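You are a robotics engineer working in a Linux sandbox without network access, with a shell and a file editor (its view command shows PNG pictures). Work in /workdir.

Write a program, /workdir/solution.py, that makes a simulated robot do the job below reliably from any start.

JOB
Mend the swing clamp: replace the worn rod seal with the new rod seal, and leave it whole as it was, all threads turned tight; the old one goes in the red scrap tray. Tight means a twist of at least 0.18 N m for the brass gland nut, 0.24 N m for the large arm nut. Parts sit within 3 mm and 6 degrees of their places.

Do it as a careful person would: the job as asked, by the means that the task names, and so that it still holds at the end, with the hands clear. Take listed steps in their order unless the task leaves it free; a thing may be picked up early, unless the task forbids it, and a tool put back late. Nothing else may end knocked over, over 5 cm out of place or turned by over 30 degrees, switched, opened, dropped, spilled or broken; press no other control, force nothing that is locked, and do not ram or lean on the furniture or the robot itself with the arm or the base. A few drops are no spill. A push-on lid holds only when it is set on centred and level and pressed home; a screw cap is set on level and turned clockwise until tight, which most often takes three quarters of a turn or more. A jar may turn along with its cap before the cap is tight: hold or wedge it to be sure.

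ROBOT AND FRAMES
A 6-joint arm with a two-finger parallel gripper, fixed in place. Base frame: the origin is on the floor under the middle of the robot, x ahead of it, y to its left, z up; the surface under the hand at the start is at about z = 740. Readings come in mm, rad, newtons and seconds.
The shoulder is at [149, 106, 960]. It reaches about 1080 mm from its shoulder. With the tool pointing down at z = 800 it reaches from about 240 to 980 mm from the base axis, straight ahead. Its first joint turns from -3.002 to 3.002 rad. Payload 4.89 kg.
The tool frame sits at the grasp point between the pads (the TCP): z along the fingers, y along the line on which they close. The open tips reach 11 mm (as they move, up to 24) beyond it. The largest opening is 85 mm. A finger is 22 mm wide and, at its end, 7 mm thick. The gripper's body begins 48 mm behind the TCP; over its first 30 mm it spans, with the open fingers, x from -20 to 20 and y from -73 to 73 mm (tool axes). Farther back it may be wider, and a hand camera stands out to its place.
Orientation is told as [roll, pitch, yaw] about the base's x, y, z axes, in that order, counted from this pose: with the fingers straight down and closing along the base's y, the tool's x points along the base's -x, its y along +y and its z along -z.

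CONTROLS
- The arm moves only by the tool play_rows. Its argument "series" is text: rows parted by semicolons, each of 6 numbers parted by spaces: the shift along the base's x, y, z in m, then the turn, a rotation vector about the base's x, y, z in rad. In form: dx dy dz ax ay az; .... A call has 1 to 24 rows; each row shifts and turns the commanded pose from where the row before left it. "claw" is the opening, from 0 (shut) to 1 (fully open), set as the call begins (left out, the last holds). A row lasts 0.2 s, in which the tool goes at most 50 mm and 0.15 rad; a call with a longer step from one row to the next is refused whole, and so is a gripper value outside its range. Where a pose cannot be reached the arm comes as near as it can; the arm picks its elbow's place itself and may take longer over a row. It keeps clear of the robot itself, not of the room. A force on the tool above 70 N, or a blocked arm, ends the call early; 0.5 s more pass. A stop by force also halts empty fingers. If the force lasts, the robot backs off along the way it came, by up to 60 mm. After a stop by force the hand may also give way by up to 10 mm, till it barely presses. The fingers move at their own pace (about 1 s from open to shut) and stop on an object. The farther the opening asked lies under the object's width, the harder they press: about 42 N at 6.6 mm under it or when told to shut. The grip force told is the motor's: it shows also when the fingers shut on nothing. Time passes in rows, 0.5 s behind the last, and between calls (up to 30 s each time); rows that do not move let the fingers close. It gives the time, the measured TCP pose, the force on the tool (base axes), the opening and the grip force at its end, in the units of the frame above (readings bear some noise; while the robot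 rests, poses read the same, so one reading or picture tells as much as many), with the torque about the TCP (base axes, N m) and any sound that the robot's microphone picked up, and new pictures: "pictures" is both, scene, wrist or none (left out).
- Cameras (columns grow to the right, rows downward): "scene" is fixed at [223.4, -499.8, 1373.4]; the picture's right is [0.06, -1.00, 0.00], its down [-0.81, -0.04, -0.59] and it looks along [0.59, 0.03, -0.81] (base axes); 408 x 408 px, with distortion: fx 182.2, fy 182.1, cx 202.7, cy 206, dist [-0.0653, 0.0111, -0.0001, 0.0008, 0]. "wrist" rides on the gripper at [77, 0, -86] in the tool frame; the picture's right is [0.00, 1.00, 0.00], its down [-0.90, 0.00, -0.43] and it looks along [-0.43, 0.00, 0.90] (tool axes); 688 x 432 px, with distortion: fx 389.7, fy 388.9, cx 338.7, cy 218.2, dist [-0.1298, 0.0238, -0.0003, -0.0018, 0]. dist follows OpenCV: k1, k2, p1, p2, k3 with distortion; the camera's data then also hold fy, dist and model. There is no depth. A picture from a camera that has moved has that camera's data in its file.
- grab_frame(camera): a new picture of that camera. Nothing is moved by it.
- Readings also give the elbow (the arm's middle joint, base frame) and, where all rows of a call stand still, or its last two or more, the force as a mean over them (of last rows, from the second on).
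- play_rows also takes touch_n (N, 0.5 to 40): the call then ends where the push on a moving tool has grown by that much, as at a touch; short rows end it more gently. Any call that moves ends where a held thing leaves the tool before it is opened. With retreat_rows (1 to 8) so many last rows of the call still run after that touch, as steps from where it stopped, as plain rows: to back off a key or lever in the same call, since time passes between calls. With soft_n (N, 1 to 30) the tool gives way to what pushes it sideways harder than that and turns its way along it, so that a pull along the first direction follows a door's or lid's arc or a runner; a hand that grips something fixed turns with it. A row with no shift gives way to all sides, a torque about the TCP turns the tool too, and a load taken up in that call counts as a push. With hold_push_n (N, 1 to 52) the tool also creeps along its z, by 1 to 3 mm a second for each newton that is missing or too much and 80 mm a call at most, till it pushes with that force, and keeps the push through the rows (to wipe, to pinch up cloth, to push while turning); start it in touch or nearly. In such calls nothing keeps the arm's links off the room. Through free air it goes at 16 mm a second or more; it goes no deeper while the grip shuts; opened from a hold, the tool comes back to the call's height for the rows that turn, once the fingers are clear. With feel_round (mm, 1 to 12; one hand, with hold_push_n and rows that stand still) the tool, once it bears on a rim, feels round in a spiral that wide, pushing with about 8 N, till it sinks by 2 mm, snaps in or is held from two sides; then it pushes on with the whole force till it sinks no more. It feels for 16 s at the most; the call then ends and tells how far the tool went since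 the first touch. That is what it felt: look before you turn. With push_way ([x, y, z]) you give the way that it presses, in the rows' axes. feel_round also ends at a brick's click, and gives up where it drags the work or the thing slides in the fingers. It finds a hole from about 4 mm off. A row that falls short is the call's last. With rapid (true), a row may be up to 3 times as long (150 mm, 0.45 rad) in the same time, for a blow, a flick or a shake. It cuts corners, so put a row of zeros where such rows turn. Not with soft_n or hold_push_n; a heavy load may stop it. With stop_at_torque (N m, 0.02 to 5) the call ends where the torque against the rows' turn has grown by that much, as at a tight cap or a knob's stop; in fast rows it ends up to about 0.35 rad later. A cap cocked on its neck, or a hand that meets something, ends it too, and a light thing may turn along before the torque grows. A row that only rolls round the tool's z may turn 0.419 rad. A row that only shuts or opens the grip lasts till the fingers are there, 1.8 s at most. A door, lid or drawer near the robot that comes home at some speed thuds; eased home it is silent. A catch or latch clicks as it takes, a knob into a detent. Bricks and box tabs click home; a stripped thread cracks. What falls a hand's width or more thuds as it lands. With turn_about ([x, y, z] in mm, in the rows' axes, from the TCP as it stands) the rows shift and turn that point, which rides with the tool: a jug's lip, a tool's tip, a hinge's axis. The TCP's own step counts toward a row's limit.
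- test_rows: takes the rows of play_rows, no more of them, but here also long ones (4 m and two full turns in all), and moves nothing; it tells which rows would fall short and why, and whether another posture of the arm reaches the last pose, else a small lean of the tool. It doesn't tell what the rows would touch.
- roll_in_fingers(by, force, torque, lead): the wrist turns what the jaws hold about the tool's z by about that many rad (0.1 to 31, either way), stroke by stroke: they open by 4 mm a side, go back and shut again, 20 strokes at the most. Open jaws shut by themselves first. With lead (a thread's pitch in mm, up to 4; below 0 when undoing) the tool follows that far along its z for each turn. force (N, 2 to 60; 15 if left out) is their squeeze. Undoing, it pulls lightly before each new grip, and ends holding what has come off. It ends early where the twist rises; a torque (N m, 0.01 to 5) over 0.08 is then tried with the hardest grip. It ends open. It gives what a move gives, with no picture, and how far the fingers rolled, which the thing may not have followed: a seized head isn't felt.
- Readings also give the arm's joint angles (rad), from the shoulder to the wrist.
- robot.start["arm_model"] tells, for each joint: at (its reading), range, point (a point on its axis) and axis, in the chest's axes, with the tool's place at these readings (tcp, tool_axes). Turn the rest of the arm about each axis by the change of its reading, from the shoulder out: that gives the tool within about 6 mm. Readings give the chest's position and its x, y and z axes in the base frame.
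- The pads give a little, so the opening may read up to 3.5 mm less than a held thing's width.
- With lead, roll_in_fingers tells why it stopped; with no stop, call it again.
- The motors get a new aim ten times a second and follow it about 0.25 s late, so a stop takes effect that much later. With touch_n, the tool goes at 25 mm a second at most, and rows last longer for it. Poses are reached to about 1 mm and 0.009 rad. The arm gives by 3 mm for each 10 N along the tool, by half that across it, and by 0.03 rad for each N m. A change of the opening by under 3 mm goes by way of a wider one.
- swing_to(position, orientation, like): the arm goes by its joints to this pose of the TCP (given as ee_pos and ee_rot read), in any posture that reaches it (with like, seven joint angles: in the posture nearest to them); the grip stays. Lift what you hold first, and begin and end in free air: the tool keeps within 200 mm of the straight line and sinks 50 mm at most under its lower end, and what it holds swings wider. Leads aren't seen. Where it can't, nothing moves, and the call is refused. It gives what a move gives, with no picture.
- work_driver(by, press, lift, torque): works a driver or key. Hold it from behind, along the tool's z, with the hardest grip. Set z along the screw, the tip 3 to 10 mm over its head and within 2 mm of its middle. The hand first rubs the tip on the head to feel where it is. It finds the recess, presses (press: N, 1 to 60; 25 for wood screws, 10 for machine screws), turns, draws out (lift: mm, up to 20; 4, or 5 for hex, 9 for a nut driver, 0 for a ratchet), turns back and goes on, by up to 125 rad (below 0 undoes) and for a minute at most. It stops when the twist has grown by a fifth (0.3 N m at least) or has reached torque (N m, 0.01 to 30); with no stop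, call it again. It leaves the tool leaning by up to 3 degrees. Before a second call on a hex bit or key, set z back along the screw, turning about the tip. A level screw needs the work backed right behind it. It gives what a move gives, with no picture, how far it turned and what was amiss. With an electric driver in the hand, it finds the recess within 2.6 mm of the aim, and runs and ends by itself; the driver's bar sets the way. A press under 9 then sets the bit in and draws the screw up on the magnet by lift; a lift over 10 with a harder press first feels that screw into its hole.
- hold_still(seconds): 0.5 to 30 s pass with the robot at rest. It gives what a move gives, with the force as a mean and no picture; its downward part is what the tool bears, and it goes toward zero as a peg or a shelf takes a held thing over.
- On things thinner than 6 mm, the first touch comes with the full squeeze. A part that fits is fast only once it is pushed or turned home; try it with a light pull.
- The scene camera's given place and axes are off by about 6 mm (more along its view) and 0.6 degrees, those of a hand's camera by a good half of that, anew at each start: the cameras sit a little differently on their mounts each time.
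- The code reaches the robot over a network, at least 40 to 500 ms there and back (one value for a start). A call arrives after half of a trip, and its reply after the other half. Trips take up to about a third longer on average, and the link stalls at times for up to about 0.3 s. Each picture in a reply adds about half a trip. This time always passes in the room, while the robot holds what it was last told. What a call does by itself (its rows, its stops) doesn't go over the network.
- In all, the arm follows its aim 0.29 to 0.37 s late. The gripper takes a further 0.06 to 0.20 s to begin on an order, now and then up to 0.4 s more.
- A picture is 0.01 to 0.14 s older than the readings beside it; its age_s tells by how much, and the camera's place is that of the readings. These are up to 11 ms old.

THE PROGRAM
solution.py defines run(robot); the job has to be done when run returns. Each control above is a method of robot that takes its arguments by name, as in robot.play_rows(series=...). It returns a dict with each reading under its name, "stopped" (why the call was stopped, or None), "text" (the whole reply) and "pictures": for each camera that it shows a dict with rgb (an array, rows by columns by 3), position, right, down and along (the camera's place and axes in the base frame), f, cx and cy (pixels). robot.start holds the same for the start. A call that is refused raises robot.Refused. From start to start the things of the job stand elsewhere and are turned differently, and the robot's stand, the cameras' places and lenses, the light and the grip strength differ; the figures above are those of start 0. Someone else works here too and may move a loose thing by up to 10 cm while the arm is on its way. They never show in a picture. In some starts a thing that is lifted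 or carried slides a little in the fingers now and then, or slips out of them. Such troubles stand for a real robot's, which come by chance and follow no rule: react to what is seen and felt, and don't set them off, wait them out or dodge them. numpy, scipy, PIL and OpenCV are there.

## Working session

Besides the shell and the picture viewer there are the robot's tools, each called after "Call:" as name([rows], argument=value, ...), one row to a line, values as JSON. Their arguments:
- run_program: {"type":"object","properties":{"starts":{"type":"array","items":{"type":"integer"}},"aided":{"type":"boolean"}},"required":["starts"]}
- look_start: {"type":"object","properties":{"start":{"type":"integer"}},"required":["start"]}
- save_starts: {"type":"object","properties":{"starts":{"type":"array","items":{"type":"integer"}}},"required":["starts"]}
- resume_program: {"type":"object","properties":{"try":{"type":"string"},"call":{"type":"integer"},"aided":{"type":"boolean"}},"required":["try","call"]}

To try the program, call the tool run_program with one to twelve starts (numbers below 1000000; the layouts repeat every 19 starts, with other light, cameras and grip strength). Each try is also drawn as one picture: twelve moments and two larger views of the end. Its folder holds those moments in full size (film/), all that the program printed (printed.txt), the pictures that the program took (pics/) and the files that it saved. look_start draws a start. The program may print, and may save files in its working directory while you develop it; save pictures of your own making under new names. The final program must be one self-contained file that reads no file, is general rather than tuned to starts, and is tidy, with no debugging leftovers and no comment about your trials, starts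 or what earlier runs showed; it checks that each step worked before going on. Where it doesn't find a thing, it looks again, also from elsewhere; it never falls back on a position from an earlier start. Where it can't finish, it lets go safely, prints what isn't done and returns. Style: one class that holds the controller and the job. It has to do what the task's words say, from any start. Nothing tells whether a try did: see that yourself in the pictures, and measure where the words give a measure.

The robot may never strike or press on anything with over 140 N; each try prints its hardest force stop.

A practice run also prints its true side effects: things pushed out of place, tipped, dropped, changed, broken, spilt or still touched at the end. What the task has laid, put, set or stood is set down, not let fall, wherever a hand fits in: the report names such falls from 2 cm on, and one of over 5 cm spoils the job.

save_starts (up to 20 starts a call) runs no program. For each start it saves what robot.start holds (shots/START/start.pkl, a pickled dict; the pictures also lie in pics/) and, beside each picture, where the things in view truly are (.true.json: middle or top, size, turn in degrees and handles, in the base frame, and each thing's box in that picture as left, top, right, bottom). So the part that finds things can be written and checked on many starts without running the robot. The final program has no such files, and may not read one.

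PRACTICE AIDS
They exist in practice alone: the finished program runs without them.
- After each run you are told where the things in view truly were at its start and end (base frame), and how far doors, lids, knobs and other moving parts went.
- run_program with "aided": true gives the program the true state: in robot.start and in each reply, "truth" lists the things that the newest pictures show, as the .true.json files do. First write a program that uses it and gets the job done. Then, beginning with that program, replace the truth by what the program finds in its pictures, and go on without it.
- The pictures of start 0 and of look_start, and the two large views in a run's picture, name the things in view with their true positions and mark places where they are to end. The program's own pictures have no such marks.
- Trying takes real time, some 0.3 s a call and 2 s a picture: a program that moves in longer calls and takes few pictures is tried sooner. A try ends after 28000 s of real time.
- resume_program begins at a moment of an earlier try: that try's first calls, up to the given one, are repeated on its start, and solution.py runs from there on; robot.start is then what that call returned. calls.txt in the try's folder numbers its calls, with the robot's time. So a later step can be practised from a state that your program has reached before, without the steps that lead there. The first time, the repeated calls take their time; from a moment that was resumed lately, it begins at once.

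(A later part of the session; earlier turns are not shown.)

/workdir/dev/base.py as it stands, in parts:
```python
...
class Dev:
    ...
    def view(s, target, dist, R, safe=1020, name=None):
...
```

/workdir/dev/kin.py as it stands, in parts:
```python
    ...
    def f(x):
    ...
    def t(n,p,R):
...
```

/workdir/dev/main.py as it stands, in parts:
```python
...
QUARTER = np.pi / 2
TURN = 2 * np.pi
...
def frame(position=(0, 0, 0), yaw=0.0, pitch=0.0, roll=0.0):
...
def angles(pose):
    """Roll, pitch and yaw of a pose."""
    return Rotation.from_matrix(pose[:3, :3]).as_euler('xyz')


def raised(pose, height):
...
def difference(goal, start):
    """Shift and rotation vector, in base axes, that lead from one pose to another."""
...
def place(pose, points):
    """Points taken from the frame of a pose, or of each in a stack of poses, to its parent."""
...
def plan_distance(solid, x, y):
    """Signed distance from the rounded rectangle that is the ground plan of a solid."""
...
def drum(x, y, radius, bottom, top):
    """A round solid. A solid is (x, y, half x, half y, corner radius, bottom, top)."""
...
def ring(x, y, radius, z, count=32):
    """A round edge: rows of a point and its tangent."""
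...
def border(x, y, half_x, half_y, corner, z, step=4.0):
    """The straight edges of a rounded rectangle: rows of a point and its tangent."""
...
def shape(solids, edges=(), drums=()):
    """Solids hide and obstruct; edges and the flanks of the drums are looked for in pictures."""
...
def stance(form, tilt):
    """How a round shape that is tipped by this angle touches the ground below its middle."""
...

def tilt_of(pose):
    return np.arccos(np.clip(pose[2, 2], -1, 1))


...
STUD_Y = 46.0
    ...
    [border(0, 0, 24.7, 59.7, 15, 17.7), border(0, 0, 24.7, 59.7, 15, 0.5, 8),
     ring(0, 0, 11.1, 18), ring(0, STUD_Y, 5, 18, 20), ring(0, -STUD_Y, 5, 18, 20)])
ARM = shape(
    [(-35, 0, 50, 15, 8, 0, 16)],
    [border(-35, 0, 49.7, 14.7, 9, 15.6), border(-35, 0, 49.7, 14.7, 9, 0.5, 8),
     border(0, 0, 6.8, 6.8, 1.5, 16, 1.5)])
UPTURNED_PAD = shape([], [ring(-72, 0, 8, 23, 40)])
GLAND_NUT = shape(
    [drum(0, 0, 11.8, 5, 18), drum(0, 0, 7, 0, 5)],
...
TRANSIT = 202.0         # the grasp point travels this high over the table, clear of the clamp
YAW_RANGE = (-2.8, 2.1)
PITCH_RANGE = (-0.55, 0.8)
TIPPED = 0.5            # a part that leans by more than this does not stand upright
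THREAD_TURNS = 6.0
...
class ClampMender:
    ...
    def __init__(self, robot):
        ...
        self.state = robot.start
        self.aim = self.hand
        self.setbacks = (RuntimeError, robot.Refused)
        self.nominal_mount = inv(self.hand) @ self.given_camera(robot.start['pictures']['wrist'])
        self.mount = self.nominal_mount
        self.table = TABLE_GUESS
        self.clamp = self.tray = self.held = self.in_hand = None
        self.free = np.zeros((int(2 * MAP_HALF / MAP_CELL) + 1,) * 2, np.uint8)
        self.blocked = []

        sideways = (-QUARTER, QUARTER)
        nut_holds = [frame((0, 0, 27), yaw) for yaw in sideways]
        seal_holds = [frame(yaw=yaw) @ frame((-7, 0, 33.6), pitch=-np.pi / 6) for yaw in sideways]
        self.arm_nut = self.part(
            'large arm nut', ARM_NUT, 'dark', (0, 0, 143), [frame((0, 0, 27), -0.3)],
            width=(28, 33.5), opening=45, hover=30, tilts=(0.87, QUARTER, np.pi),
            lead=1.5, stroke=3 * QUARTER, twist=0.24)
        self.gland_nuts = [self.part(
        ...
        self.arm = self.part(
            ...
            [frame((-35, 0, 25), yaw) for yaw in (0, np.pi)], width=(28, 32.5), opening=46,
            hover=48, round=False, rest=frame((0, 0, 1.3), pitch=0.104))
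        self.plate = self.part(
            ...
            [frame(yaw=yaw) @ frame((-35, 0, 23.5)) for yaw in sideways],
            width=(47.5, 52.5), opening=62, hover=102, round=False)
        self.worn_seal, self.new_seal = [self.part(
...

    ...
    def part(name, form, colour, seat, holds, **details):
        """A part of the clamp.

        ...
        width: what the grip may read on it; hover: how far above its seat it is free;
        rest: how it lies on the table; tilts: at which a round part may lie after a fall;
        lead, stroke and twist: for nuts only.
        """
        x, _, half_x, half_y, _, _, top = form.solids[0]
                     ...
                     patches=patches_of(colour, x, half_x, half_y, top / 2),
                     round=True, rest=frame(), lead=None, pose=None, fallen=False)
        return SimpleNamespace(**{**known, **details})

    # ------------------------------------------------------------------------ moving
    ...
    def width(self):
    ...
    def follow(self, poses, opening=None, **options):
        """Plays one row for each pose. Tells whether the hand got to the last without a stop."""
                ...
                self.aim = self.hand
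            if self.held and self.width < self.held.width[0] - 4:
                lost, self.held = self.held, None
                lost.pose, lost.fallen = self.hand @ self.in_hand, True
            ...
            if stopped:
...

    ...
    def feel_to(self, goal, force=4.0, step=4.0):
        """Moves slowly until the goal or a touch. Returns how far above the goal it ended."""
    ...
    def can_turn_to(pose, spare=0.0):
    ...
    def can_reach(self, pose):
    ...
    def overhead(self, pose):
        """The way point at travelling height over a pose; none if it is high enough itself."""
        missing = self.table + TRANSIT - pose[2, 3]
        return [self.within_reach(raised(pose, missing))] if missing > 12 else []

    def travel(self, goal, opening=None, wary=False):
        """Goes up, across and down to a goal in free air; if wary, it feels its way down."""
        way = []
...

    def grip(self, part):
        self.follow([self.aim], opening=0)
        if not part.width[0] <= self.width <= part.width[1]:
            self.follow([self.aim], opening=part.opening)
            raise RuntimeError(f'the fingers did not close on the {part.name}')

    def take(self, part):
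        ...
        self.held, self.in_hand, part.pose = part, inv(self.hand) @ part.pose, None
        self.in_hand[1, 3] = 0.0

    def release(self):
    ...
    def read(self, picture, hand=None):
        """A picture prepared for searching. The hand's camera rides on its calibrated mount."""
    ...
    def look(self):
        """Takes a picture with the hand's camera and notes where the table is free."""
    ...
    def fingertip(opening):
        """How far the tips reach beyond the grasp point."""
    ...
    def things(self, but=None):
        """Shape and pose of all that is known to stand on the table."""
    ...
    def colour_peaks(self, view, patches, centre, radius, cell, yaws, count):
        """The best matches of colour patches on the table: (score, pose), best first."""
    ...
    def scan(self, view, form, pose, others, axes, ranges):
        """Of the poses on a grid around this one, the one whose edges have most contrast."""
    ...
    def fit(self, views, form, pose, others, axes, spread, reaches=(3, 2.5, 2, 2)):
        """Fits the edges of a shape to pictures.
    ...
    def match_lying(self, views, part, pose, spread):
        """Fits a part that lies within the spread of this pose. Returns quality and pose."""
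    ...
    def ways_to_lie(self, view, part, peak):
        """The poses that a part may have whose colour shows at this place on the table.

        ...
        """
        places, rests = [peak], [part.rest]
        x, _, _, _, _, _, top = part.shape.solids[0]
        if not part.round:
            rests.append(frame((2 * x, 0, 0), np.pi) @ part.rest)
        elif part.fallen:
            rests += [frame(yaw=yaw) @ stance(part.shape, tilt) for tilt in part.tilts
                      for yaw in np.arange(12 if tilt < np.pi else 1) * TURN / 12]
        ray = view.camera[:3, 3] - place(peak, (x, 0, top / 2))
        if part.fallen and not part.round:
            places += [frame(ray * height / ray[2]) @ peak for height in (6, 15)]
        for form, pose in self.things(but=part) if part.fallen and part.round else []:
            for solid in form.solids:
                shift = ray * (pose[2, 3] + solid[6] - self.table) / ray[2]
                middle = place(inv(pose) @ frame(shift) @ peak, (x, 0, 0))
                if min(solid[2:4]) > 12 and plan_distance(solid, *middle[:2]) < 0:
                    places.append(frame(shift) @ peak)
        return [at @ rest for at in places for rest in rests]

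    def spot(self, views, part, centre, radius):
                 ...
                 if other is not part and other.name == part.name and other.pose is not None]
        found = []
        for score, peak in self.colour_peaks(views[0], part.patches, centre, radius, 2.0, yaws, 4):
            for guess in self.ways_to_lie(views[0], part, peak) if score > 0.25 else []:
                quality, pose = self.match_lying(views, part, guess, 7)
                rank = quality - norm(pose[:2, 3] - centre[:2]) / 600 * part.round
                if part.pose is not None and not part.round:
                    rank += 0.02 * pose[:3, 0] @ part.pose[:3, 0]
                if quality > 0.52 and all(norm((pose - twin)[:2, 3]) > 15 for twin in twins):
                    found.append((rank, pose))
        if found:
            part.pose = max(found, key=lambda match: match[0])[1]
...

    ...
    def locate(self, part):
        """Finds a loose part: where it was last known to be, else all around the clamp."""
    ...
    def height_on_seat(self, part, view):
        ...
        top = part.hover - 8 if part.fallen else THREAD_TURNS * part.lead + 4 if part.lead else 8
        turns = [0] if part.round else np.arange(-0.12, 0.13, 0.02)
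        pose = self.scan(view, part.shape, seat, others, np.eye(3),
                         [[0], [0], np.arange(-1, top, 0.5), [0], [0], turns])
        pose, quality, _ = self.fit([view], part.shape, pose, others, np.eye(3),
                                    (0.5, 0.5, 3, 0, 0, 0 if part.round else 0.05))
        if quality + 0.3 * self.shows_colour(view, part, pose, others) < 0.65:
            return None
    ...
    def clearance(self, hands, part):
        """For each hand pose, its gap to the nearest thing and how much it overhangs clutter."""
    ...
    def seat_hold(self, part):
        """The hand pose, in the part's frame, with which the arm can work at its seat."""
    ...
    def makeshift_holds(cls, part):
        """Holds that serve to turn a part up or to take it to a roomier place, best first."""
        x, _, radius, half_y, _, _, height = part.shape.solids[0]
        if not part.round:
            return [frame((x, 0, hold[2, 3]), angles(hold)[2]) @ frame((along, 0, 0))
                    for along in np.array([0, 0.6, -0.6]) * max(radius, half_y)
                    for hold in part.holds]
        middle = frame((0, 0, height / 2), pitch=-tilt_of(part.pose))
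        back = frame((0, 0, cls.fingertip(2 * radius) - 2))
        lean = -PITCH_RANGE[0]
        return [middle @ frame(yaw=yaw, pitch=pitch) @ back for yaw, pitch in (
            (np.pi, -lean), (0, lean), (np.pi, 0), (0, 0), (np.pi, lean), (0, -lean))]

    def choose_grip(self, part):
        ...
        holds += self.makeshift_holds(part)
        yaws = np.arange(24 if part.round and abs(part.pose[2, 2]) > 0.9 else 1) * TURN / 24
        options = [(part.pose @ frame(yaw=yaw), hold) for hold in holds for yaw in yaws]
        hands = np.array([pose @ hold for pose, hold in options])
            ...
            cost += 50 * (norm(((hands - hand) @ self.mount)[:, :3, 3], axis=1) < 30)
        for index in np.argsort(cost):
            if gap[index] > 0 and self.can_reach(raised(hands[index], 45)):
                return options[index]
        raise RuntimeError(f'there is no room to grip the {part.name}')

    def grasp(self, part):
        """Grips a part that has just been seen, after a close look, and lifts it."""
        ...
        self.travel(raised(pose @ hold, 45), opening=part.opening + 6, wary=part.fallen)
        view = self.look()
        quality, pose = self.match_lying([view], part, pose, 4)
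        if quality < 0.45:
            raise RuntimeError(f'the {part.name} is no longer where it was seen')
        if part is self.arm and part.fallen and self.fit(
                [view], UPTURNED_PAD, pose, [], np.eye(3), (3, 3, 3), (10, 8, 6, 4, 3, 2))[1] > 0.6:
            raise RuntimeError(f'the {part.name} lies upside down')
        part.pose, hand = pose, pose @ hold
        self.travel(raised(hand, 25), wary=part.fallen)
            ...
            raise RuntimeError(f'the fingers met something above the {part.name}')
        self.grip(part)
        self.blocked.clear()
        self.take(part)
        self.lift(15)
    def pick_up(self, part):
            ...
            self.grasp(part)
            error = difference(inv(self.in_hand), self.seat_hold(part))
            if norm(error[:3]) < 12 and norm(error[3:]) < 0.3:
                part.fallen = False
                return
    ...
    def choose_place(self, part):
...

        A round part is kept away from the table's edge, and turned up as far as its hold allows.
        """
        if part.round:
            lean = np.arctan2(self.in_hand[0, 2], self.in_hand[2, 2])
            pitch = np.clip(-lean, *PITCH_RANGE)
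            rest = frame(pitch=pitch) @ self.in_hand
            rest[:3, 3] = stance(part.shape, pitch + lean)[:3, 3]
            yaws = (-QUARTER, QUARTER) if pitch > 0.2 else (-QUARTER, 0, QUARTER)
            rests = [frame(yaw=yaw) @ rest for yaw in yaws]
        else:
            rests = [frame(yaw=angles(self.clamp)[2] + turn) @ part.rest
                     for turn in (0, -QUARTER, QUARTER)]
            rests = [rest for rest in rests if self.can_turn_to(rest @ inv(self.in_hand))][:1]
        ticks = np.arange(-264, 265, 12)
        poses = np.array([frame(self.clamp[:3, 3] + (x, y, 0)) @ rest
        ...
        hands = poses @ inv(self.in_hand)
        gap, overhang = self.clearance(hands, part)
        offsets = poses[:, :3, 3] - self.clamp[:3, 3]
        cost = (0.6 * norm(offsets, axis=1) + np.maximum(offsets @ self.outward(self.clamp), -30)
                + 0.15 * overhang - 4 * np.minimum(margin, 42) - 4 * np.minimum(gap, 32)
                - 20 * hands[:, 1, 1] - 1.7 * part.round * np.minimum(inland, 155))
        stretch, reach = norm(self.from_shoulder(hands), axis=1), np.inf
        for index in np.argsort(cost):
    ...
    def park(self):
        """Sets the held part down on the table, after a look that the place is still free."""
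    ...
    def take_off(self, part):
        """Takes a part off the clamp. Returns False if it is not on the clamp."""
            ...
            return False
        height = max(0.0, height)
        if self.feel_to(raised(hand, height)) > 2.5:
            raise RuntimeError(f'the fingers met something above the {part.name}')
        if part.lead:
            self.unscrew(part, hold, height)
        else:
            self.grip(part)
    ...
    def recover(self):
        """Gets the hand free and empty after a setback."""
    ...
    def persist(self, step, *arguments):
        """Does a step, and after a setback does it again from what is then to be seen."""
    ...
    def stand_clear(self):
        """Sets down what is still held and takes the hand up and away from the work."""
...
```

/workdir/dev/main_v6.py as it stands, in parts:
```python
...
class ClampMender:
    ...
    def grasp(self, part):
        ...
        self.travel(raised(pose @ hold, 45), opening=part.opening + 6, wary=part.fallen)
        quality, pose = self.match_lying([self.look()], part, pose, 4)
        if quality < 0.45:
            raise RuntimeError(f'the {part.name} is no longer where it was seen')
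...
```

View /workdir/pics/m1.png

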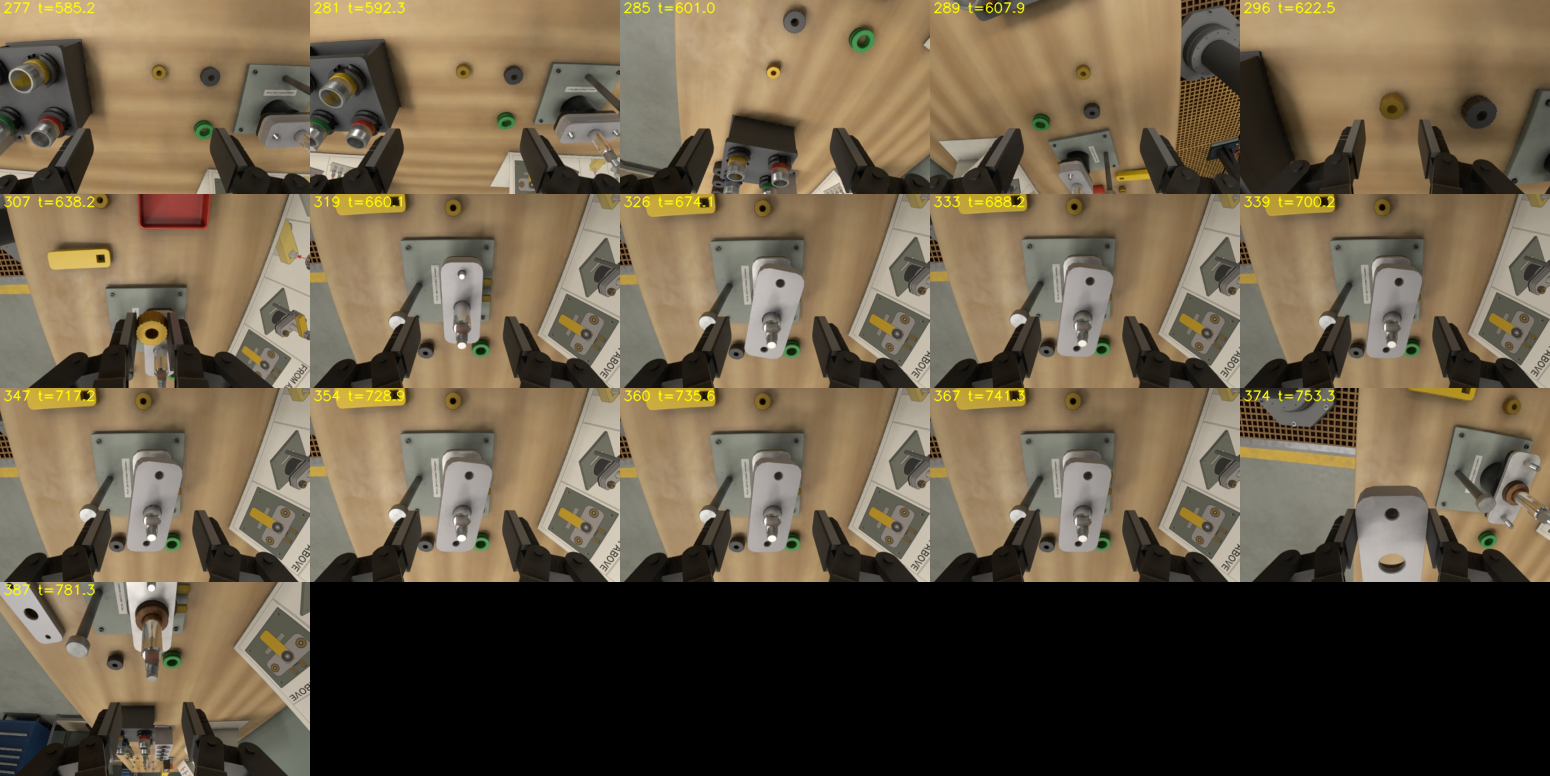

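View /workdir/pics/m2.png

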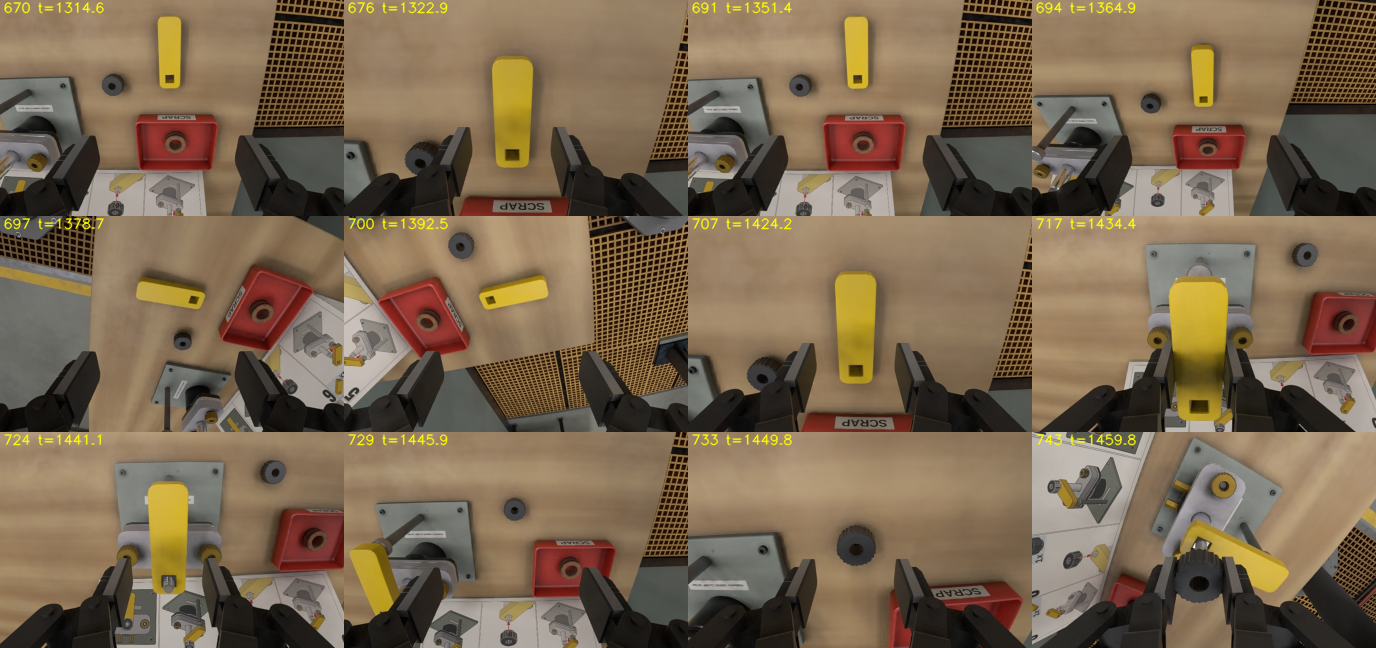

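```bash
cd /workdir && cp dev/main.py dev/main_v7.py && python3 - <<'E'
p='dev/main.py'; s=open(p).read()
def rep(a,b,n=1):
    global s
    assert s.count(a)==n,(s.count(a),a)
    s=s.replace(a,b)
rep("""    return Rotation.from_matrix(pose[:3, :3]).as_euler('xyz')
""","""    return np.arctan2([pose[2, 1], -pose[2, 0], pose[1, 0]],
                      [pose[2, 2], np.hypot(pose[0, 0], pose[1, 0]), pose[0, 0]])
""")
rep("""def tilt_of(pose):
""","""def box_of(form):
    \"\"\"The middle of a shape, with x along its length, and half its length, width and height.\"\"\"
    x, _, half_x, half_y, _, _, top = form.solids[0]
    return (frame((x, 0, top / 2), QUARTER * (half_y > half_x)),
            max(half_x, half_y), min(half_x, half_y), top / 2)


def faces_of(form):
    \"\"\"How a flat shape touches the ground below its middle: on its ends, back and sides.\"\"\"
    middle, long, wide, high = box_of(form)
    return [frame((0, 0, height), 0, pitch, roll) @ inv(middle) for height, pitch, roll in (
        (long, QUARTER, 0), (long, -QUARTER, 0), (high, 0, np.pi),
        (wide, 0, QUARTER), (wide, 0, -QUARTER))]


def tilt_of(pose):
""")
rep("""     ring(0, 0, 11.1, 18), ring(0, STUD_Y, 5, 18, 20), ring(0, -STUD_Y, 5, 18, 20)])
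""","""     ring(0, 0, 11.1, 18), ring(0, 0, 18.5, 0, 64)]
    + [ring(0, y, 5, z, 20) for y in (STUD_Y, -STUD_Y) for z in (0, 18)])
""")
rep("""    [(-35, 0, 50, 15, 8, 0, 16)],
    [border(-35, 0, 49.7, 14.7, 9, 15.6), border(-35, 0, 49.7, 14.7, 9, 0.5, 8),
     border(0, 0, 6.8, 6.8, 1.5, 16, 1.5)])
UPTURNED_PAD = shape([], [ring(-72, 0, 8, 23, 40)])
""","""    [(-35, 0, 50, 15, 8, 0, 16), drum(-72, 0, 8, -7, 0)],
    [border(-35, 0, 49.7, 14.7, 9, 15.6), border(-35, 0, 49.7, 14.7, 9, 0.5, 8),
     ring(-72, 0, 8, -7, 48)] + [border(0, 0, 6.8, 6.8, 1.5, z, 1.5) for z in (0, 16)])
""")
rep("""        self.blocked = []

""","""        self.blocked, self.gripped = [], 0.0

""")
rep("""            if self.held and self.width < self.held.width[0] - 4:
""","""            if self.held and self.width < self.gripped - 7:
""")
rep("""        missing = self.table + TRANSIT - pose[2, 3]
        return""","""        missing = self.table + TRANSIT - pose[2, 3]
        if self.held:
            lowest = place(pose @ self.in_hand, self.held.shape.edges[:, :3])[:, 2].min()
            missing = max(missing, self.table + HEADROOM - lowest)
        return""")
rep("""YAW_RANGE = (""","""HEADROOM = 165.0        # and what the hand holds at least this high
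YAW_RANGE = (""")
rep("""    def grip(self, part):
        self.follow([self.aim], opening=0)
        if not part.width[0] <= self.width <= part.width[1]:
""","""    def grip(self, part, width=None):
        least, most = width or part.width
        self.follow([self.aim], opening=0)
        if not least <= self.width <= most:
""")
rep("""        self.in_hand[1, 3] = 0.0
""","""        middle = self.in_hand @ box_of(part.shape)[0]
        self.in_hand[1, 3] -= middle[1, 3]
        self.gripped = self.width
""")
rep("""        places, rests = [peak], [part.rest]
        x, _, _, _, _, _, top = part.shape.solids[0]
        if not part.round:
            rests.append(frame((2 * x, 0, 0), np.pi) @ part.rest)
        elif part.fallen:
            rests += [frame(yaw=yaw) @ stance(part.shape, tilt) for tilt in part.tilts
                      for yaw in np.arange(12 if tilt < np.pi else 1) * TURN / 12]
        ray = view.camera[:3, 3] - place(peak, (x, 0, top / 2))
        if part.fallen and not part.round:
            places += [frame(ray * height / ray[2]) @ peak for height in (6, 15)]
        for form, pose in self.things(but=part) if part.fallen and part.round else []:
            for solid in form.solids:
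                shift = ray * (pose[2, 3] + solid[6] - self.table) / ray[2]
                middle = place(inv(pose) @ frame(shift) @ peak, (x, 0, 0))
                if min(solid[2:4]) > 12 and plan_distance(solid, *middle[:2]) < 0:
                    places.append(frame(shift) @ peak)
        return [at @ rest for at in places for rest in rests]
""","""        middle, _, _, high = box_of(part.shape)
        ground = raised(peak @ middle, -high)
        ray = view.camera[:3, 3] - (peak @ middle)[:3, 3]
        rests, heights = [inv(ground) @ peak @ part.rest], [0]
        if part.fallen and part.round:
            rests += [frame(yaw=yaw) @ stance(part.shape, tilt) for tilt in part.tilts
                      for yaw in np.arange(12 if tilt < np.pi else 1) * TURN / 12]
            for form, pose in self.things(but=part):
                for solid in form.solids:
                    height = pose[2, 3] + solid[6] - self.table
                    under = place(inv(pose), ground[:3, 3] + ray * height / ray[2])
                    if min(solid[2:4]) > 12 and plan_distance(solid, *under[:2]) < 0:
                        heights.append(height)
        elif part.fallen:
            rests += faces_of(part.shape)[2:]
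            heights += [6, 15]
        if middle[0, 3]:
            rests += [frame(yaw=np.pi) @ rest for rest in rests]
        return [frame(ray * height / ray[2]) @ ground @ rest for height in heights for rest in rests]
""")
rep("""        found = []
        for score, peak in self.colour_peaks(views[0], part.patches, centre, radius, 2.0, yaws, 4):
            for guess in self.ways_to_lie(views[0], part, peak) if score > 0.25 else []:
                quality, pose = self.match_lying(views, part, guess, 7)
                rank = quality - norm(pose[:2, 3] - centre[:2]) / 600 * part.round
                if part.pose is not None and not part.round:
                    rank += 0.02 * pose[:3, 0] @ part.pose[:3, 0]
                if quality > 0.52 and all(norm((pose - twin)[:2, 3]) > 15 for twin in twins):
                    found.append((rank, pose))
""","""        peaks = self.colour_peaks(views[0], part.patches, centre, radius, 2.0, yaws, 4)
        guesses = [guess for score, peak in peaks if score > 0.25
                   for guess in self.ways_to_lie(views[0], part, peak)]
        if part.fallen and not part.round:
            guesses.append(part.pose)
        found = []
        for guess in guesses:
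            quality, pose = self.match_lying(views, part, guess, 7)
            if part.round:
                rank = quality - norm(pose[:2, 3] - centre[:2]) / 600
            else:
                # Seen from below, a flat part shows all that it shows from above, and more.
                rank = quality + 0.12 * (pose[2, 2] < -0.5)
            if quality > 0.52 and all(norm((pose - twin)[:2, 3]) > 15 for twin in twins):
                found.append((rank, pose))
""")
rep("""        turns = [0] if part.round else np.arange(-0.12, 0.13, 0.02)
        pose = self.scan(view, part.shape, seat, others, np.eye(3),
                         [[0], [0], np.arange(-1, top, 0.5), [0], [0], turns])
        pose, quality, _ = self.fit([view], part.shape, pose, others, np.eye(3),
                                    (0.5, 0.5, 3, 0, 0, 0 if part.round else 0.05))
""","""        swivel = 0.0 if part.round else 0.6 if part.fallen else 0.12
        pose = self.scan(view, part.shape, seat, others, np.eye(3), [
            [0], [0], np.arange(-1, top, 0.5), [0], [0], np.arange(-swivel, swivel + 0.01, 0.02)])
        tilt = 0.05 * (swivel > 0.12)
        pose, quality, _ = self.fit([view], part.shape, pose, others, np.eye(3),
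                                    (0.5, 0.5, 3, tilt, tilt, 0.05 * (swivel > 0)))
""")
rep("""        x, _, radius, half_y, _, _, height = part.shape.solids[0]
        if not part.round:
            return [frame((x, 0, hold[2, 3]), angles(hold)[2]) @ frame((along, 0, 0))
                    for along in np.array([0, 0.6, -0.6]) * max(radius, half_y)
                    for hold in part.holds]
        middle = frame((0, 0, height / 2), pitch=-tilt_of(part.pose))
        back = frame((0, 0, cls.fingertip(2 * radius) - 2))
        lean = -PITCH_RANGE[0]
        return [middle @ frame(yaw=yaw, pitch=pitch) @ back for yaw, pitch in (
            (np.pi, -lean), (0, lean), (np.pi, 0), (0, 0), (np.pi, lean), (0, -lean))]
""","""        middle, long, wide, high = box_of(part.shape)
        if part.round:
            middle = middle @ frame(pitch=-tilt_of(part.pose))
            back = frame((0, 0, cls.fingertip(2 * wide) - 2))
            lean = -PITCH_RANGE[0]
            return [middle @ frame(yaw=yaw, pitch=pitch) @ back for yaw, pitch in (
                (np.pi, -lean), (0, lean), (np.pi, 0), (0, 0), (np.pi, lean), (0, -lean))]
        roll, pitch, _ = angles(part.pose @ middle)
        quarters = round(roll / QUARTER) if abs(pitch) < 1 else 0
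        if quarters % 2:
            wide, high = high, wide
        grips = [(along, 0, tips) for tips in (3, 11.5) for along in (0, 0.35, -0.35, 0.7, -0.7)]
        if tilt_of(part.pose) > TIPPED:
            grips[:0] = [(lean / 3, lean, 3 + 11 * abs(np.sin(lean))) for lean in PITCH_RANGE[::-1]]
        return [middle @ frame(roll=-quarters * QUARTER) @ frame(yaw=yaw)
                @ frame((along * long, 0, max(tips - high, high - 20)), pitch=lean)
                @ frame((0, 0, cls.fingertip(2 * wide)))
                for along, lean, tips in grips for yaw in (0, np.pi)]
""")
rep("""        for index in np.argsort(cost):
            if gap[index] > 0 and self.can_reach(raised(hands[index], 45)):
""","""        for index in np.argsort(cost):
            if (gap[index] > 0 and tilt_of(hands[index]) < STEEPEST
                    and self.can_reach(raised(hands[index], 45))):
""")
rep("""TIPPED = 0.5 ""","""STEEPEST = 1.2          # how far the hand may lean on a part that stands on its end
TIPPED = 0.5 """)
rep("""        view = self.look()
        quality, pose = self.match_lying([view], part, pose, 4)
""","""        quality, pose = self.match_lying([self.look()], part, pose, 4)
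""")
rep("""        if part is self.arm and part.fallen and self.fit(
                [view], UPTURNED_PAD, pose, [], np.eye(3), (3, 3, 3), (10, 8, 6, 4, 3, 2))[1] > 0.6:
            raise RuntimeError(f'the {part.name} lies upside down')
""","")
rep("""        self.grip(part)
        self.blocked.clear()
""","""        thickness = part.shape.solids[0][6]
        self.grip(part, (thickness - 3.5, thickness + 2.5) if abs(hold[2, 1]) > 0.5 else None)
        self.blocked.clear()
""")
rep("""            error = difference(inv(self.in_hand), self.seat_hold(part))
            if norm(error[:3]) < 12 and norm(error[3:]) < 0.3:
""","""            error = difference(inv(self.in_hand), self.seat_hold(part))
            if norm(error[:3]) < 7 + 5 * part.round and norm(error[3:]) < 0.3:
""")
rep("""        A round part is kept away from the table's edge, and turned up as far as its hold allows.
        \"\"\"
        if part.round:
            lean = np.arctan2(self.in_hand[0, 2], self.in_hand[2, 2])
            pitch = np.clip(-lean, *PITCH_RANGE)
            rest = frame(pitch=pitch) @ self.in_hand
            rest[:3, 3] = stance(part.shape, pitch + lean)[:3, 3]
            yaws = (-QUARTER, QUARTER) if pitch > 0.2 else (-QUARTER, 0, QUARTER)
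            rests = [frame(yaw=yaw) @ rest for yaw in yaws]
        else:
            rests = [frame(yaw=angles(self.clamp)[2] + turn) @ part.rest
                     for turn in (0, -QUARTER, QUARTER)]
            rests = [rest for rest in rests if self.can_turn_to(rest @ inv(self.in_hand))][:1]
        ticks""","""        The part is kept away from the table's edge, and turned up as far as its hold allows.
        A flat one that lay the wrong way up is stood on its end, to be taken from the other side.
        \"\"\"
        if part.round:
            lean = np.arctan2(self.in_hand[0, 2], self.in_hand[2, 2])
            pitch = np.clip(-lean, *PITCH_RANGE)
            rest = frame(pitch=pitch) @ self.in_hand
            rest[:3, 3] = stance(part.shape, pitch + lean)[:3, 3]
        else:
            rests = [frame((-part.shape.solids[0][0], 0, 0)) @ part.rest, *faces_of(part.shape)]
            rest = next(rest for rest in rests if tilt_of(rest @ inv(self.in_hand)) < STEEPEST)
            _, pitch, yaw = angles(rest @ inv(self.in_hand))
            rest = frame(yaw=-yaw) @ rest
        awry = not part.round and tilt_of(rest) > TIPPED
        yaws = (-QUARTER, QUARTER) if pitch > 0.2 or awry else (-QUARTER, 0, QUARTER)
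        rests = [frame(yaw=yaw) @ rest for yaw in yaws]
        ticks""")
rep("""        gap, overhang = self.clearance(hands, part)
        offsets =""","""        gap, overhang = self.clearance(hands, part)
        if awry:
            gap = gap.reshape(-1, 2).min(axis=1).repeat(2)
            overhang = overhang.reshape(-1, 2).max(axis=1).repeat(2)
        offsets =""")
rep("""                - 20 * hands[:, 1, 1] - 1.7 * part.round * np.minimum(inland, 155))
""","""                - 20 * hands[:, 1, 1] - 1.7 * np.minimum(inland, 155 if part.round else 130))
""")
rep("""        height = max(0.0, height)
        if self.feel_to(raised(hand, height)) > 2.5:
""","""        height = max(0.0, height)
        askew = part.fallen and not part.round
        if askew:
            self.travel(raised(part.pose @ hold, part.hover - height))
        if self.feel_to(part.pose @ hold if askew else raised(hand, height)) > 2.5:
""")
open(p,'w').write(s)
E
awk 'length>100' dev/main.py; cat dev/parks.py; cat dev/wrap_drop2.py; ls runs | tail -30 | tr '\n' ' '
```

```text
        return [frame(ray * height / ray[2]) @ ground @ rest for height in heights for rest in rests]
from maps import *
import kin
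ims=[]
for run in sys.argv[1:]:
    m,n=replay(run,'remove large')
    st=m.robot.start; ch=np.array(st['chest position']); calls=[0]
    def can(p):
        calls[0]+=1
        if not YAW_RANGE[0]<=angles(p)[2]<=YAW_RANGE[1]: return False
        return kin.ik(st['arm_model'],ch,p[:3,3]+3*m.outward(p),Rotation.from_matrix(p[:3,:3]))[1]<0.5
    m.can_reach=can
    m,v=lv(run,n,m); im=cv2.resize(cv2.cvtColor(m.free*160,cv2.COLOR_GRAY2BGR),None,fx=2,fy=2)
    px=lambda P:np.round(((P[...,:2]-m.clamp[:2,3]+MAP_HALF)/MAP_CELL*2)[...,::-1]).astype(np.int32)
    out=[]
    for p in m.stack[::-1]:
        m.in_hand=inv(m.seat_hold(p)); p.pose=None; calls[0]=0
        p.pose=m.choose_place(p); x,_,hx,hy=p.shape.solids[0][:4]; h=p.pose@inv(m.in_hand)
        col={'dark':(60,60,60),'brass':(0,160,255),'yellow':(0,255,255),'steel':(255,255,255)}[p.colour]
        if p.round: cv2.circle(im,tuple(int(a) for a in px(p.pose[:3,3])),int(hx/2),col,-1)
        else: cv2.fillConvexPoly(im,px(place(p.pose,[(x+a*hx,b*hy,0) for a,b in ((1,1),(1,-1),(-1,-1),(-1,1))])),col)
        cv2.line(im,tuple(int(a) for a in px(h[:3,3])),tuple(int(a) for a in px((h@m.mount)[:3,3])),(255,0,0))
        out.append('%s g%d c%d'%((p.pose-m.clamp)[:2,3].round(),m.clearance([h],p)[0][0],calls[0]))
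    print(run,*out)
    ims.append(label(np.ascontiguousarray(im[::-1,::-1][60:-60,20:-20]),run+' %s'%m.clamp[:2,3].round()))
sheet(ims,4)


class Dropper(Logged):
    def let_fall(s,label,hand,moving=None):
        """Deliberate drop, to test the recovery."""
        s.log('DROP',label,s.held.name)
        s.travel(hand)
        part=s.held; s.held=None
        if moving is not None: s.move(moving,opening=part.opening+10)
        else: s.follow([s.aim]*2,opening=part.opening+10)
        part.pose,part.fallen=s.hand@s.in_hand,True
        s.recover()
    def spot(s,views,part,*a):
        r=super().spot(views,part,*a); s.log('  SPOT v%d'%views[0].n,part.name,r,None if not r else (place(part.pose,(0,0,9)),part.pose[:3,2]),[(t['centre'],t['yaw'],t['tilt']) for t in views[0].truth or [] if t['name']==part.name]); return r
    def regain(s,part):
        try: s.persist(s.pick_up,part); return True
        except RuntimeError as e:
            s.log('FAILED',e); return False
    def tip_more(s,part):
        s.log('DROP tip',part.name)
        part.fallen=True; s.locate(part)
        def cg(part):
            hold=s.makeshift_holds(part)[5]
            if abs(part.pose[2,2])<0.9: return part.pose,hold
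            poses=[part.pose@frame(yaw=y) for y in np.arange(-1.5,1.6,0.5)]
            return poses[np.argmax(s.clearance([p@hold for p in poses],part)[0])],hold
        s.choose_grip=cg
        try: s.grasp(part)
        finally: del s.choose_grip
        at=s.choose_place(part)[:3,3]; at[2]=s.table
        lean=np.arctan2(s.in_hand[0,2],s.in_hand[2,2])%TURN
        rest=frame(pitch=0.85)@s.in_hand; rest[:3,3]=stance(part.shape,0.85+lean)[:3,3]
        poses=[frame(at,y)@rest for y in (-QUARTER,QUARTER)]
        gap=s.clearance([p@inv(s.in_hand) for p in poses],part)[0]; s.log('gap',gap)
        s.set_down(poses[np.argmax(gap)])
    def test(s,part,tips):
        c=s.clamp[:3,3]
        for n in tips:
            s.park()
            try:
                for _ in range(n): s.tip_more(part)
            except RuntimeError as e: s.log('tip failed',e)
            if not s.regain(part): return
        s.let_fall('on clamp',frame(c+(-50,-52,202),-QUARTER))
        if not s.regain(part): return
        s.park()
    def drops(s,part,where):
        c=s.clamp[:3,3]
        for x,y,z,pitch,roll in where:
            pose=frame(c+(x,y,z),angles(s.clamp)[2]); hand=pose@inv(s.in_hand)
            hand=hand@frame(pitch=pitch,roll=roll)
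            s.let_fall('%s'%((x,y,z,pitch,roll),),hand)
            if not s.regain(part): return False
        s.park(); return True
    def mend(s):
        s.persist(s.find_clamp); s.persist(s.find_loose_things)
        s.remove(s.arm_nut); s.take_off(s.arm)
        if s.clamp[1,3]>-200:
            s.drops(s.arm,[(-110,130,177,0.3,0),(-50,-90,177,0,0),(-90,-50,177,-0.3,0),(-20,35,177,0,0)])
        else:
            s.park(); s.remove(s.gland_nuts[1]); s.remove(s.gland_nuts[0]); s.take_off(s.plate)
            s.drops(s.plate,[(-160,60,177,0.3,0),(-110,-70,177,0,0),(-50,-100,177,-0.3,0),(-30,10,177,0,0)])
        s.stand_clear()
Logged=Dropper
028_start16 028_start17 028_start18 028_start20 029_start20 030_start20 031_start11 031_start17 031_start3 031_start4 032_start11 032_start17 032_start3 032_start4 033_start10 033_start14 033_start20 033_start8 034_start101 034_start102 034_start103 034_start104 034_start105 034_start106 034_start107 034_start108 034_start109 034_start110 034_start111 034_start112 
```

```bash
cd /workdir && python3 - <<'E'
p='dev/main.py'; s=open(p).read()
def rep(a,b,n=1):
    global s
    assert s.count(a)==n,(s.count(a),a)
    s=s.replace(a,b)
rep("""        middle = self.in_hand @ box_of(part.shape)[0]
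        self.in_hand[1, 3] -= middle[1, 3]
""","""        self.in_hand[1, 3] = -self.in_hand[1, 2] * box_of(part.shape)[3]
""")
rep("""        if middle[0, 3]:
            rests += [frame(yaw=np.pi) @ rest for rest in rests]
        return [frame(ray * height / ray[2]) @ ground @ rest for height in heights for rest in rests]
""","""        if part.symmetry == 1:
            rests += [frame(yaw=np.pi) @ rest for rest in rests]
        return [frame(ray * z / ray[2]) @ ground @ rest for z in heights for rest in rests]
""")
rep("< 7 + 5 * part.round and","< 8 and")
rep("""        yaws = np.arange(24 if part.round and abs(part.pose[2, 2]) > 0.9 else 1) * TURN / 24
""","""        yaws = np.arange(part.symmetry if abs(part.pose[2, 2]) > 0.9 else 1) * TURN / part.symmetry
""")
rep("hover=48, round=False, rest=","hover=48, symmetry=1, rest=")
rep("hover=102, round=False)","hover=102, symmetry=2)")
rep("""                     round=True, rest=frame(), lead=None, pose=None, fallen=False)
        return SimpleNamespace(**{**known, **details})
""","""                     round=half_x == half_y, symmetry=24, rest=frame(), lead=None,
                     pose=None, fallen=False)
        return SimpleNamespace(**{**known, **details})
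""")
rep("""        rest: how it lies on the table; tilts: at which a round part may lie after a fall;
        lead, stroke and twist: for nuts only.
""","""        rest: how it lies on the table; symmetry: in how many turns it counts as the same;
        tilts: at which a round part may lie after a fall; lead, stroke and twist: for nuts only.
""")
open(p,'w').write(s)
E
awk 'length>100' dev/main.py
cat > dev/wrap_flip.py <<'E'


class Flipper(Logged):
    """Lays a flat part on its back or side on purpose, to test that it is turned up again."""
    def spot(s,views,part,*a):
        r=super().spot(views,part,*a); s.log('  SPOT v%d'%views[0].n,part.name,r,None if not r else ((part.pose@box_of(part.shape)[0])[:3,3],part.pose[:3,2]),[(t['centre'],t['yaw'],t['tilt']) for t in views[0].truth or [] if t['name']==part.name]); return r
    def choose_grip(s,part):
        r=super().choose_grip(part); h=r[0]@r[1]; s.log('  GRIP',part.name,h[:3,3],angles(h)); return r
    def choose_place(s,part):
        r=super().choose_place(part); h=r@inv(s.in_hand); s.log('  PLACE',part.name,r[:3,3],r[:3,2],'hand',angles(h)); return r
    def regain(s,part):
        try: s.persist(s.pick_up,part); return True
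        except RuntimeError as e:
            s.log('FAILED',e); return False
    def forced(s,part,quarters,faces):
        middle,long,wide,high=box_of(part.shape)
        if quarters%2: wide,high=high,wide
        holds=[middle@frame(roll=-quarters*QUARTER)@frame(yaw=yaw)@frame((lean/3*long,0,max(3+11*abs(np.sin(lean))-high,high-20)),pitch=lean)@frame((0,0,s.fingertip(2*wide))) for lean in PITCH_RANGE[::-1] for yaw in (0,np.pi)]
        s.makeshift_holds=lambda p:holds; s.seat_hold=lambda p:holds[0]
        part.fallen=True; s.locate(part)
        try: s.grasp(part)
        finally: del s.makeshift_holds,s.seat_hold
        face=next(f for f in faces if tilt_of(f@inv(s.in_hand))<STEEPEST)
        keep=part.rest; part.rest=frame((part.shape.solids[0][0],0,0))@face
        try: s.park()
        finally: part.rest=keep
    def lay(s,part,quarters):
        s.log('LAY',part.name,quarters); faces=faces_of(part.shape)
        s.park(); s.forced(part,0,faces[:2]); s.forced(part,quarters,faces[2:])
        part.pose=frame(part.pose[:3,3]+(10,10,150),1.0)
        s.log('LAID'); return s.regain(part)
    def mend(s):
        s.persist(s.find_clamp); s.persist(s.find_loose_things)
        s.persist(s.remove,s.arm_nut); s.take_off(s.arm); part=s.arm
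        if s.clamp[1,3]<-250:
            s.park()
            for nut in s.gland_nuts[::-1]: s.persist(s.remove,nut)
            s.take_off(s.plate); part=s.plate
        for q in (2,1,-1):
            try:
                if not s.lay(part,q): break
            except RuntimeError as e:
                s.log('LAY failed',e); s.recover()
                if not s.regain(part): break
        s.stand_clear()
Logged=Flipper
E
cd dev && python3 parks.py 033_start8 033_start10 033_start14 033_start20 028_start16 028_start17 028_start18 032_start3 032_start11 032_start4 2>&1 | tail -12; ls ../runs | head -80 | grep -E "^02[37]" | tr '\n' ' '
```

```text
028_start18 [ -60. -144.] g31 c1 [-132. -157.] g33 c1 [-84. 228.] g43 c1 [  12. -168.] g41 c1 [-156.   72.] g32 c1
Traceback (most recent call last):
  File "/workdir/dev/parks.py", line 5, in <module>
    m,n=replay(run,'remove large')
        ~~~~~~^^^^^^^^^^^^^^^^^^^^
  File "/workdir/dev/maps.py", line 6, in replay
    m,v=lv(run,n,m)
        ~~^^^^^^^^^
  File "/workdir/dev/off.py", line 35, in lv
    d=pickle.load(open('/workdir/runs/%s/v%03d.pkl'%(run,n),'rb')); d['pic']['rgb']=cv2.imdecode(d['png'],1)
                  ~~~~^^^^^^^^^^^^^^^^^^^^^^^^^^^^^^^^^^^^^^^^^^^
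FileNotFoundError: [Errno 2] No such file or directory: '/workdir/runs/032_start3/v057.pkl'
023_start3 023_start4 027_start10 027_start11 027_start6 027_start7 027_start8 027_start9 
```

View /workdir/pics/m.png

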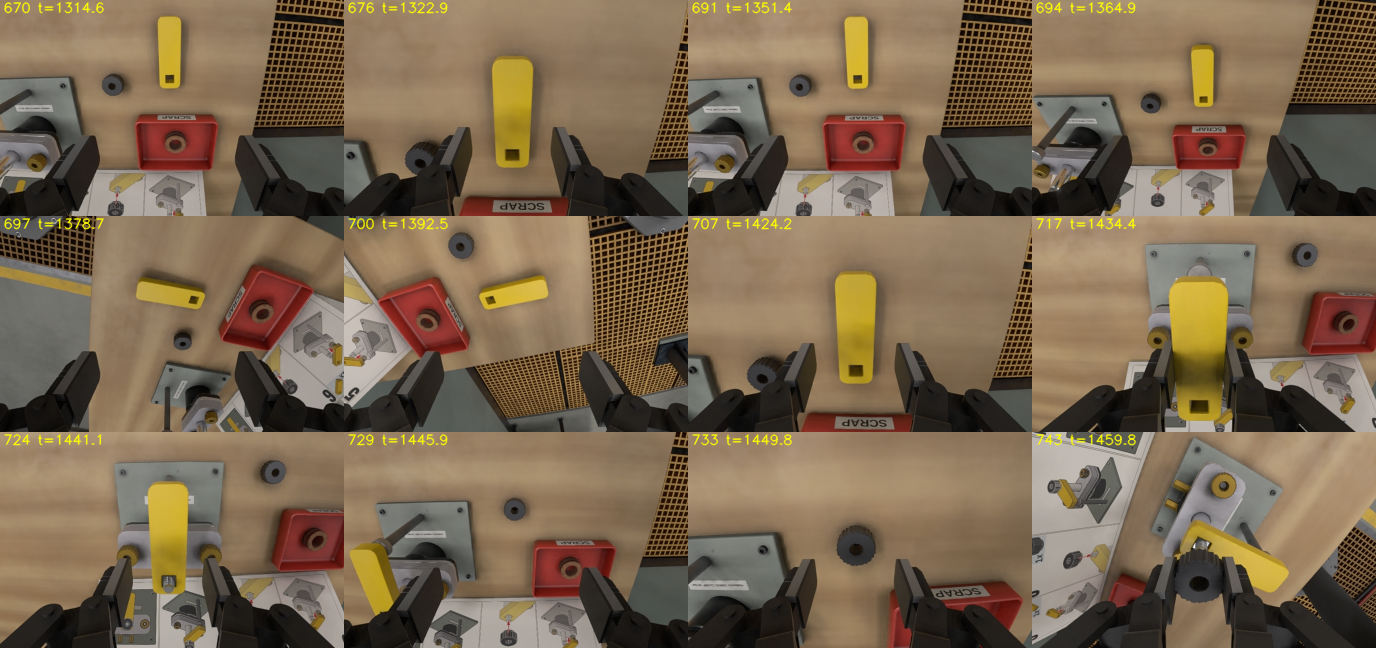

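```bash
cd /workdir/dev && python3 parks.py 033_start8 033_start10 033_start14 033_start20 028_start16 028_start17 028_start18 023_start3 023_start4 027_start11 027_start6 027_start7 2>&1 | tail -12
```

```text
033_start8 [ -84. -132.] g42 c1 [  12. -133.] g30 c1 [-84. 216.] g37 c1 [-144.  108.] g40 c1 [-168.  -48.] g28 c1
033_start10 [ -72. -144.] g31 c1 [-132.  133.] g50 c1 [-72. 192.] g29 c1 [-108. -216.] g30 c2 [-168. -108.] g27 c3
033_start14 [-96. 228.] g51 c1 [-132. -169.] g36 c1 [-144.  108.] g40 c1 [-144.  -48.] g35 c1 [  72. -156.] g32 c1
033_start20 [ -72. -144.] g31 c1 [  12. -133.] g29 c1 [-84. 216.] g40 c1 [-120. -204.] g31 c1 [-168.   60.] g32 c1
028_start16 [ -72. -144.] g31 c1 [  12. -133.] g29 c1 [-84. 228.] g40 c1 [ -84. -216.] g36 c1 [-168.   60.] g32 c1
028_start17 [ -72. -144.] g31 c1 [  12. -133.] g29 c1 [-96. 228.] g36 c1 [-108. -216.] g30 c1 [-168.  -60.] g32 c1
028_start18 [ -60. -144.] g31 c1 [-132. -157.] g33 c1 [-84. 228.] g43 c1 [  12. -168.] g41 c1 [-156.   72.] g32 c1
023_start3 [ -24. -132.] g36 c1 [-156.   73.] g37 c1 [-84. 216.] g34 c1 [-120. -132.] g29 c1 [-168.  -36.] g27 c2
023_start4 [ -72. -144.] g31 c1 [  12. -133.] g29 c1 [-84. 216.] g37 c1 [-108. -216.] g30 c1 [-168.   60.] g32 c1
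027_start11 [ -72. -144.] g31 c1 [-156.   73.] g37 c1 [-96. 228.] g49 c1 [-108. -216.] g30 c1 [-168.  -60.] g32 c1
027_start6 [-108. -180.] g39 c1 [-156.   73.] g37 c1 [-84. 216.] g40 c1 [-144.  -60.] g37 c1 [  84. -156.] g33 c1
027_start7 [ -84. -204.] g34 c1 [-156.  -73.] g37 c1 [-84. 228.] g40 c1 [  24. -168.] g38 c1 [-168.   60.] g32 c1
```

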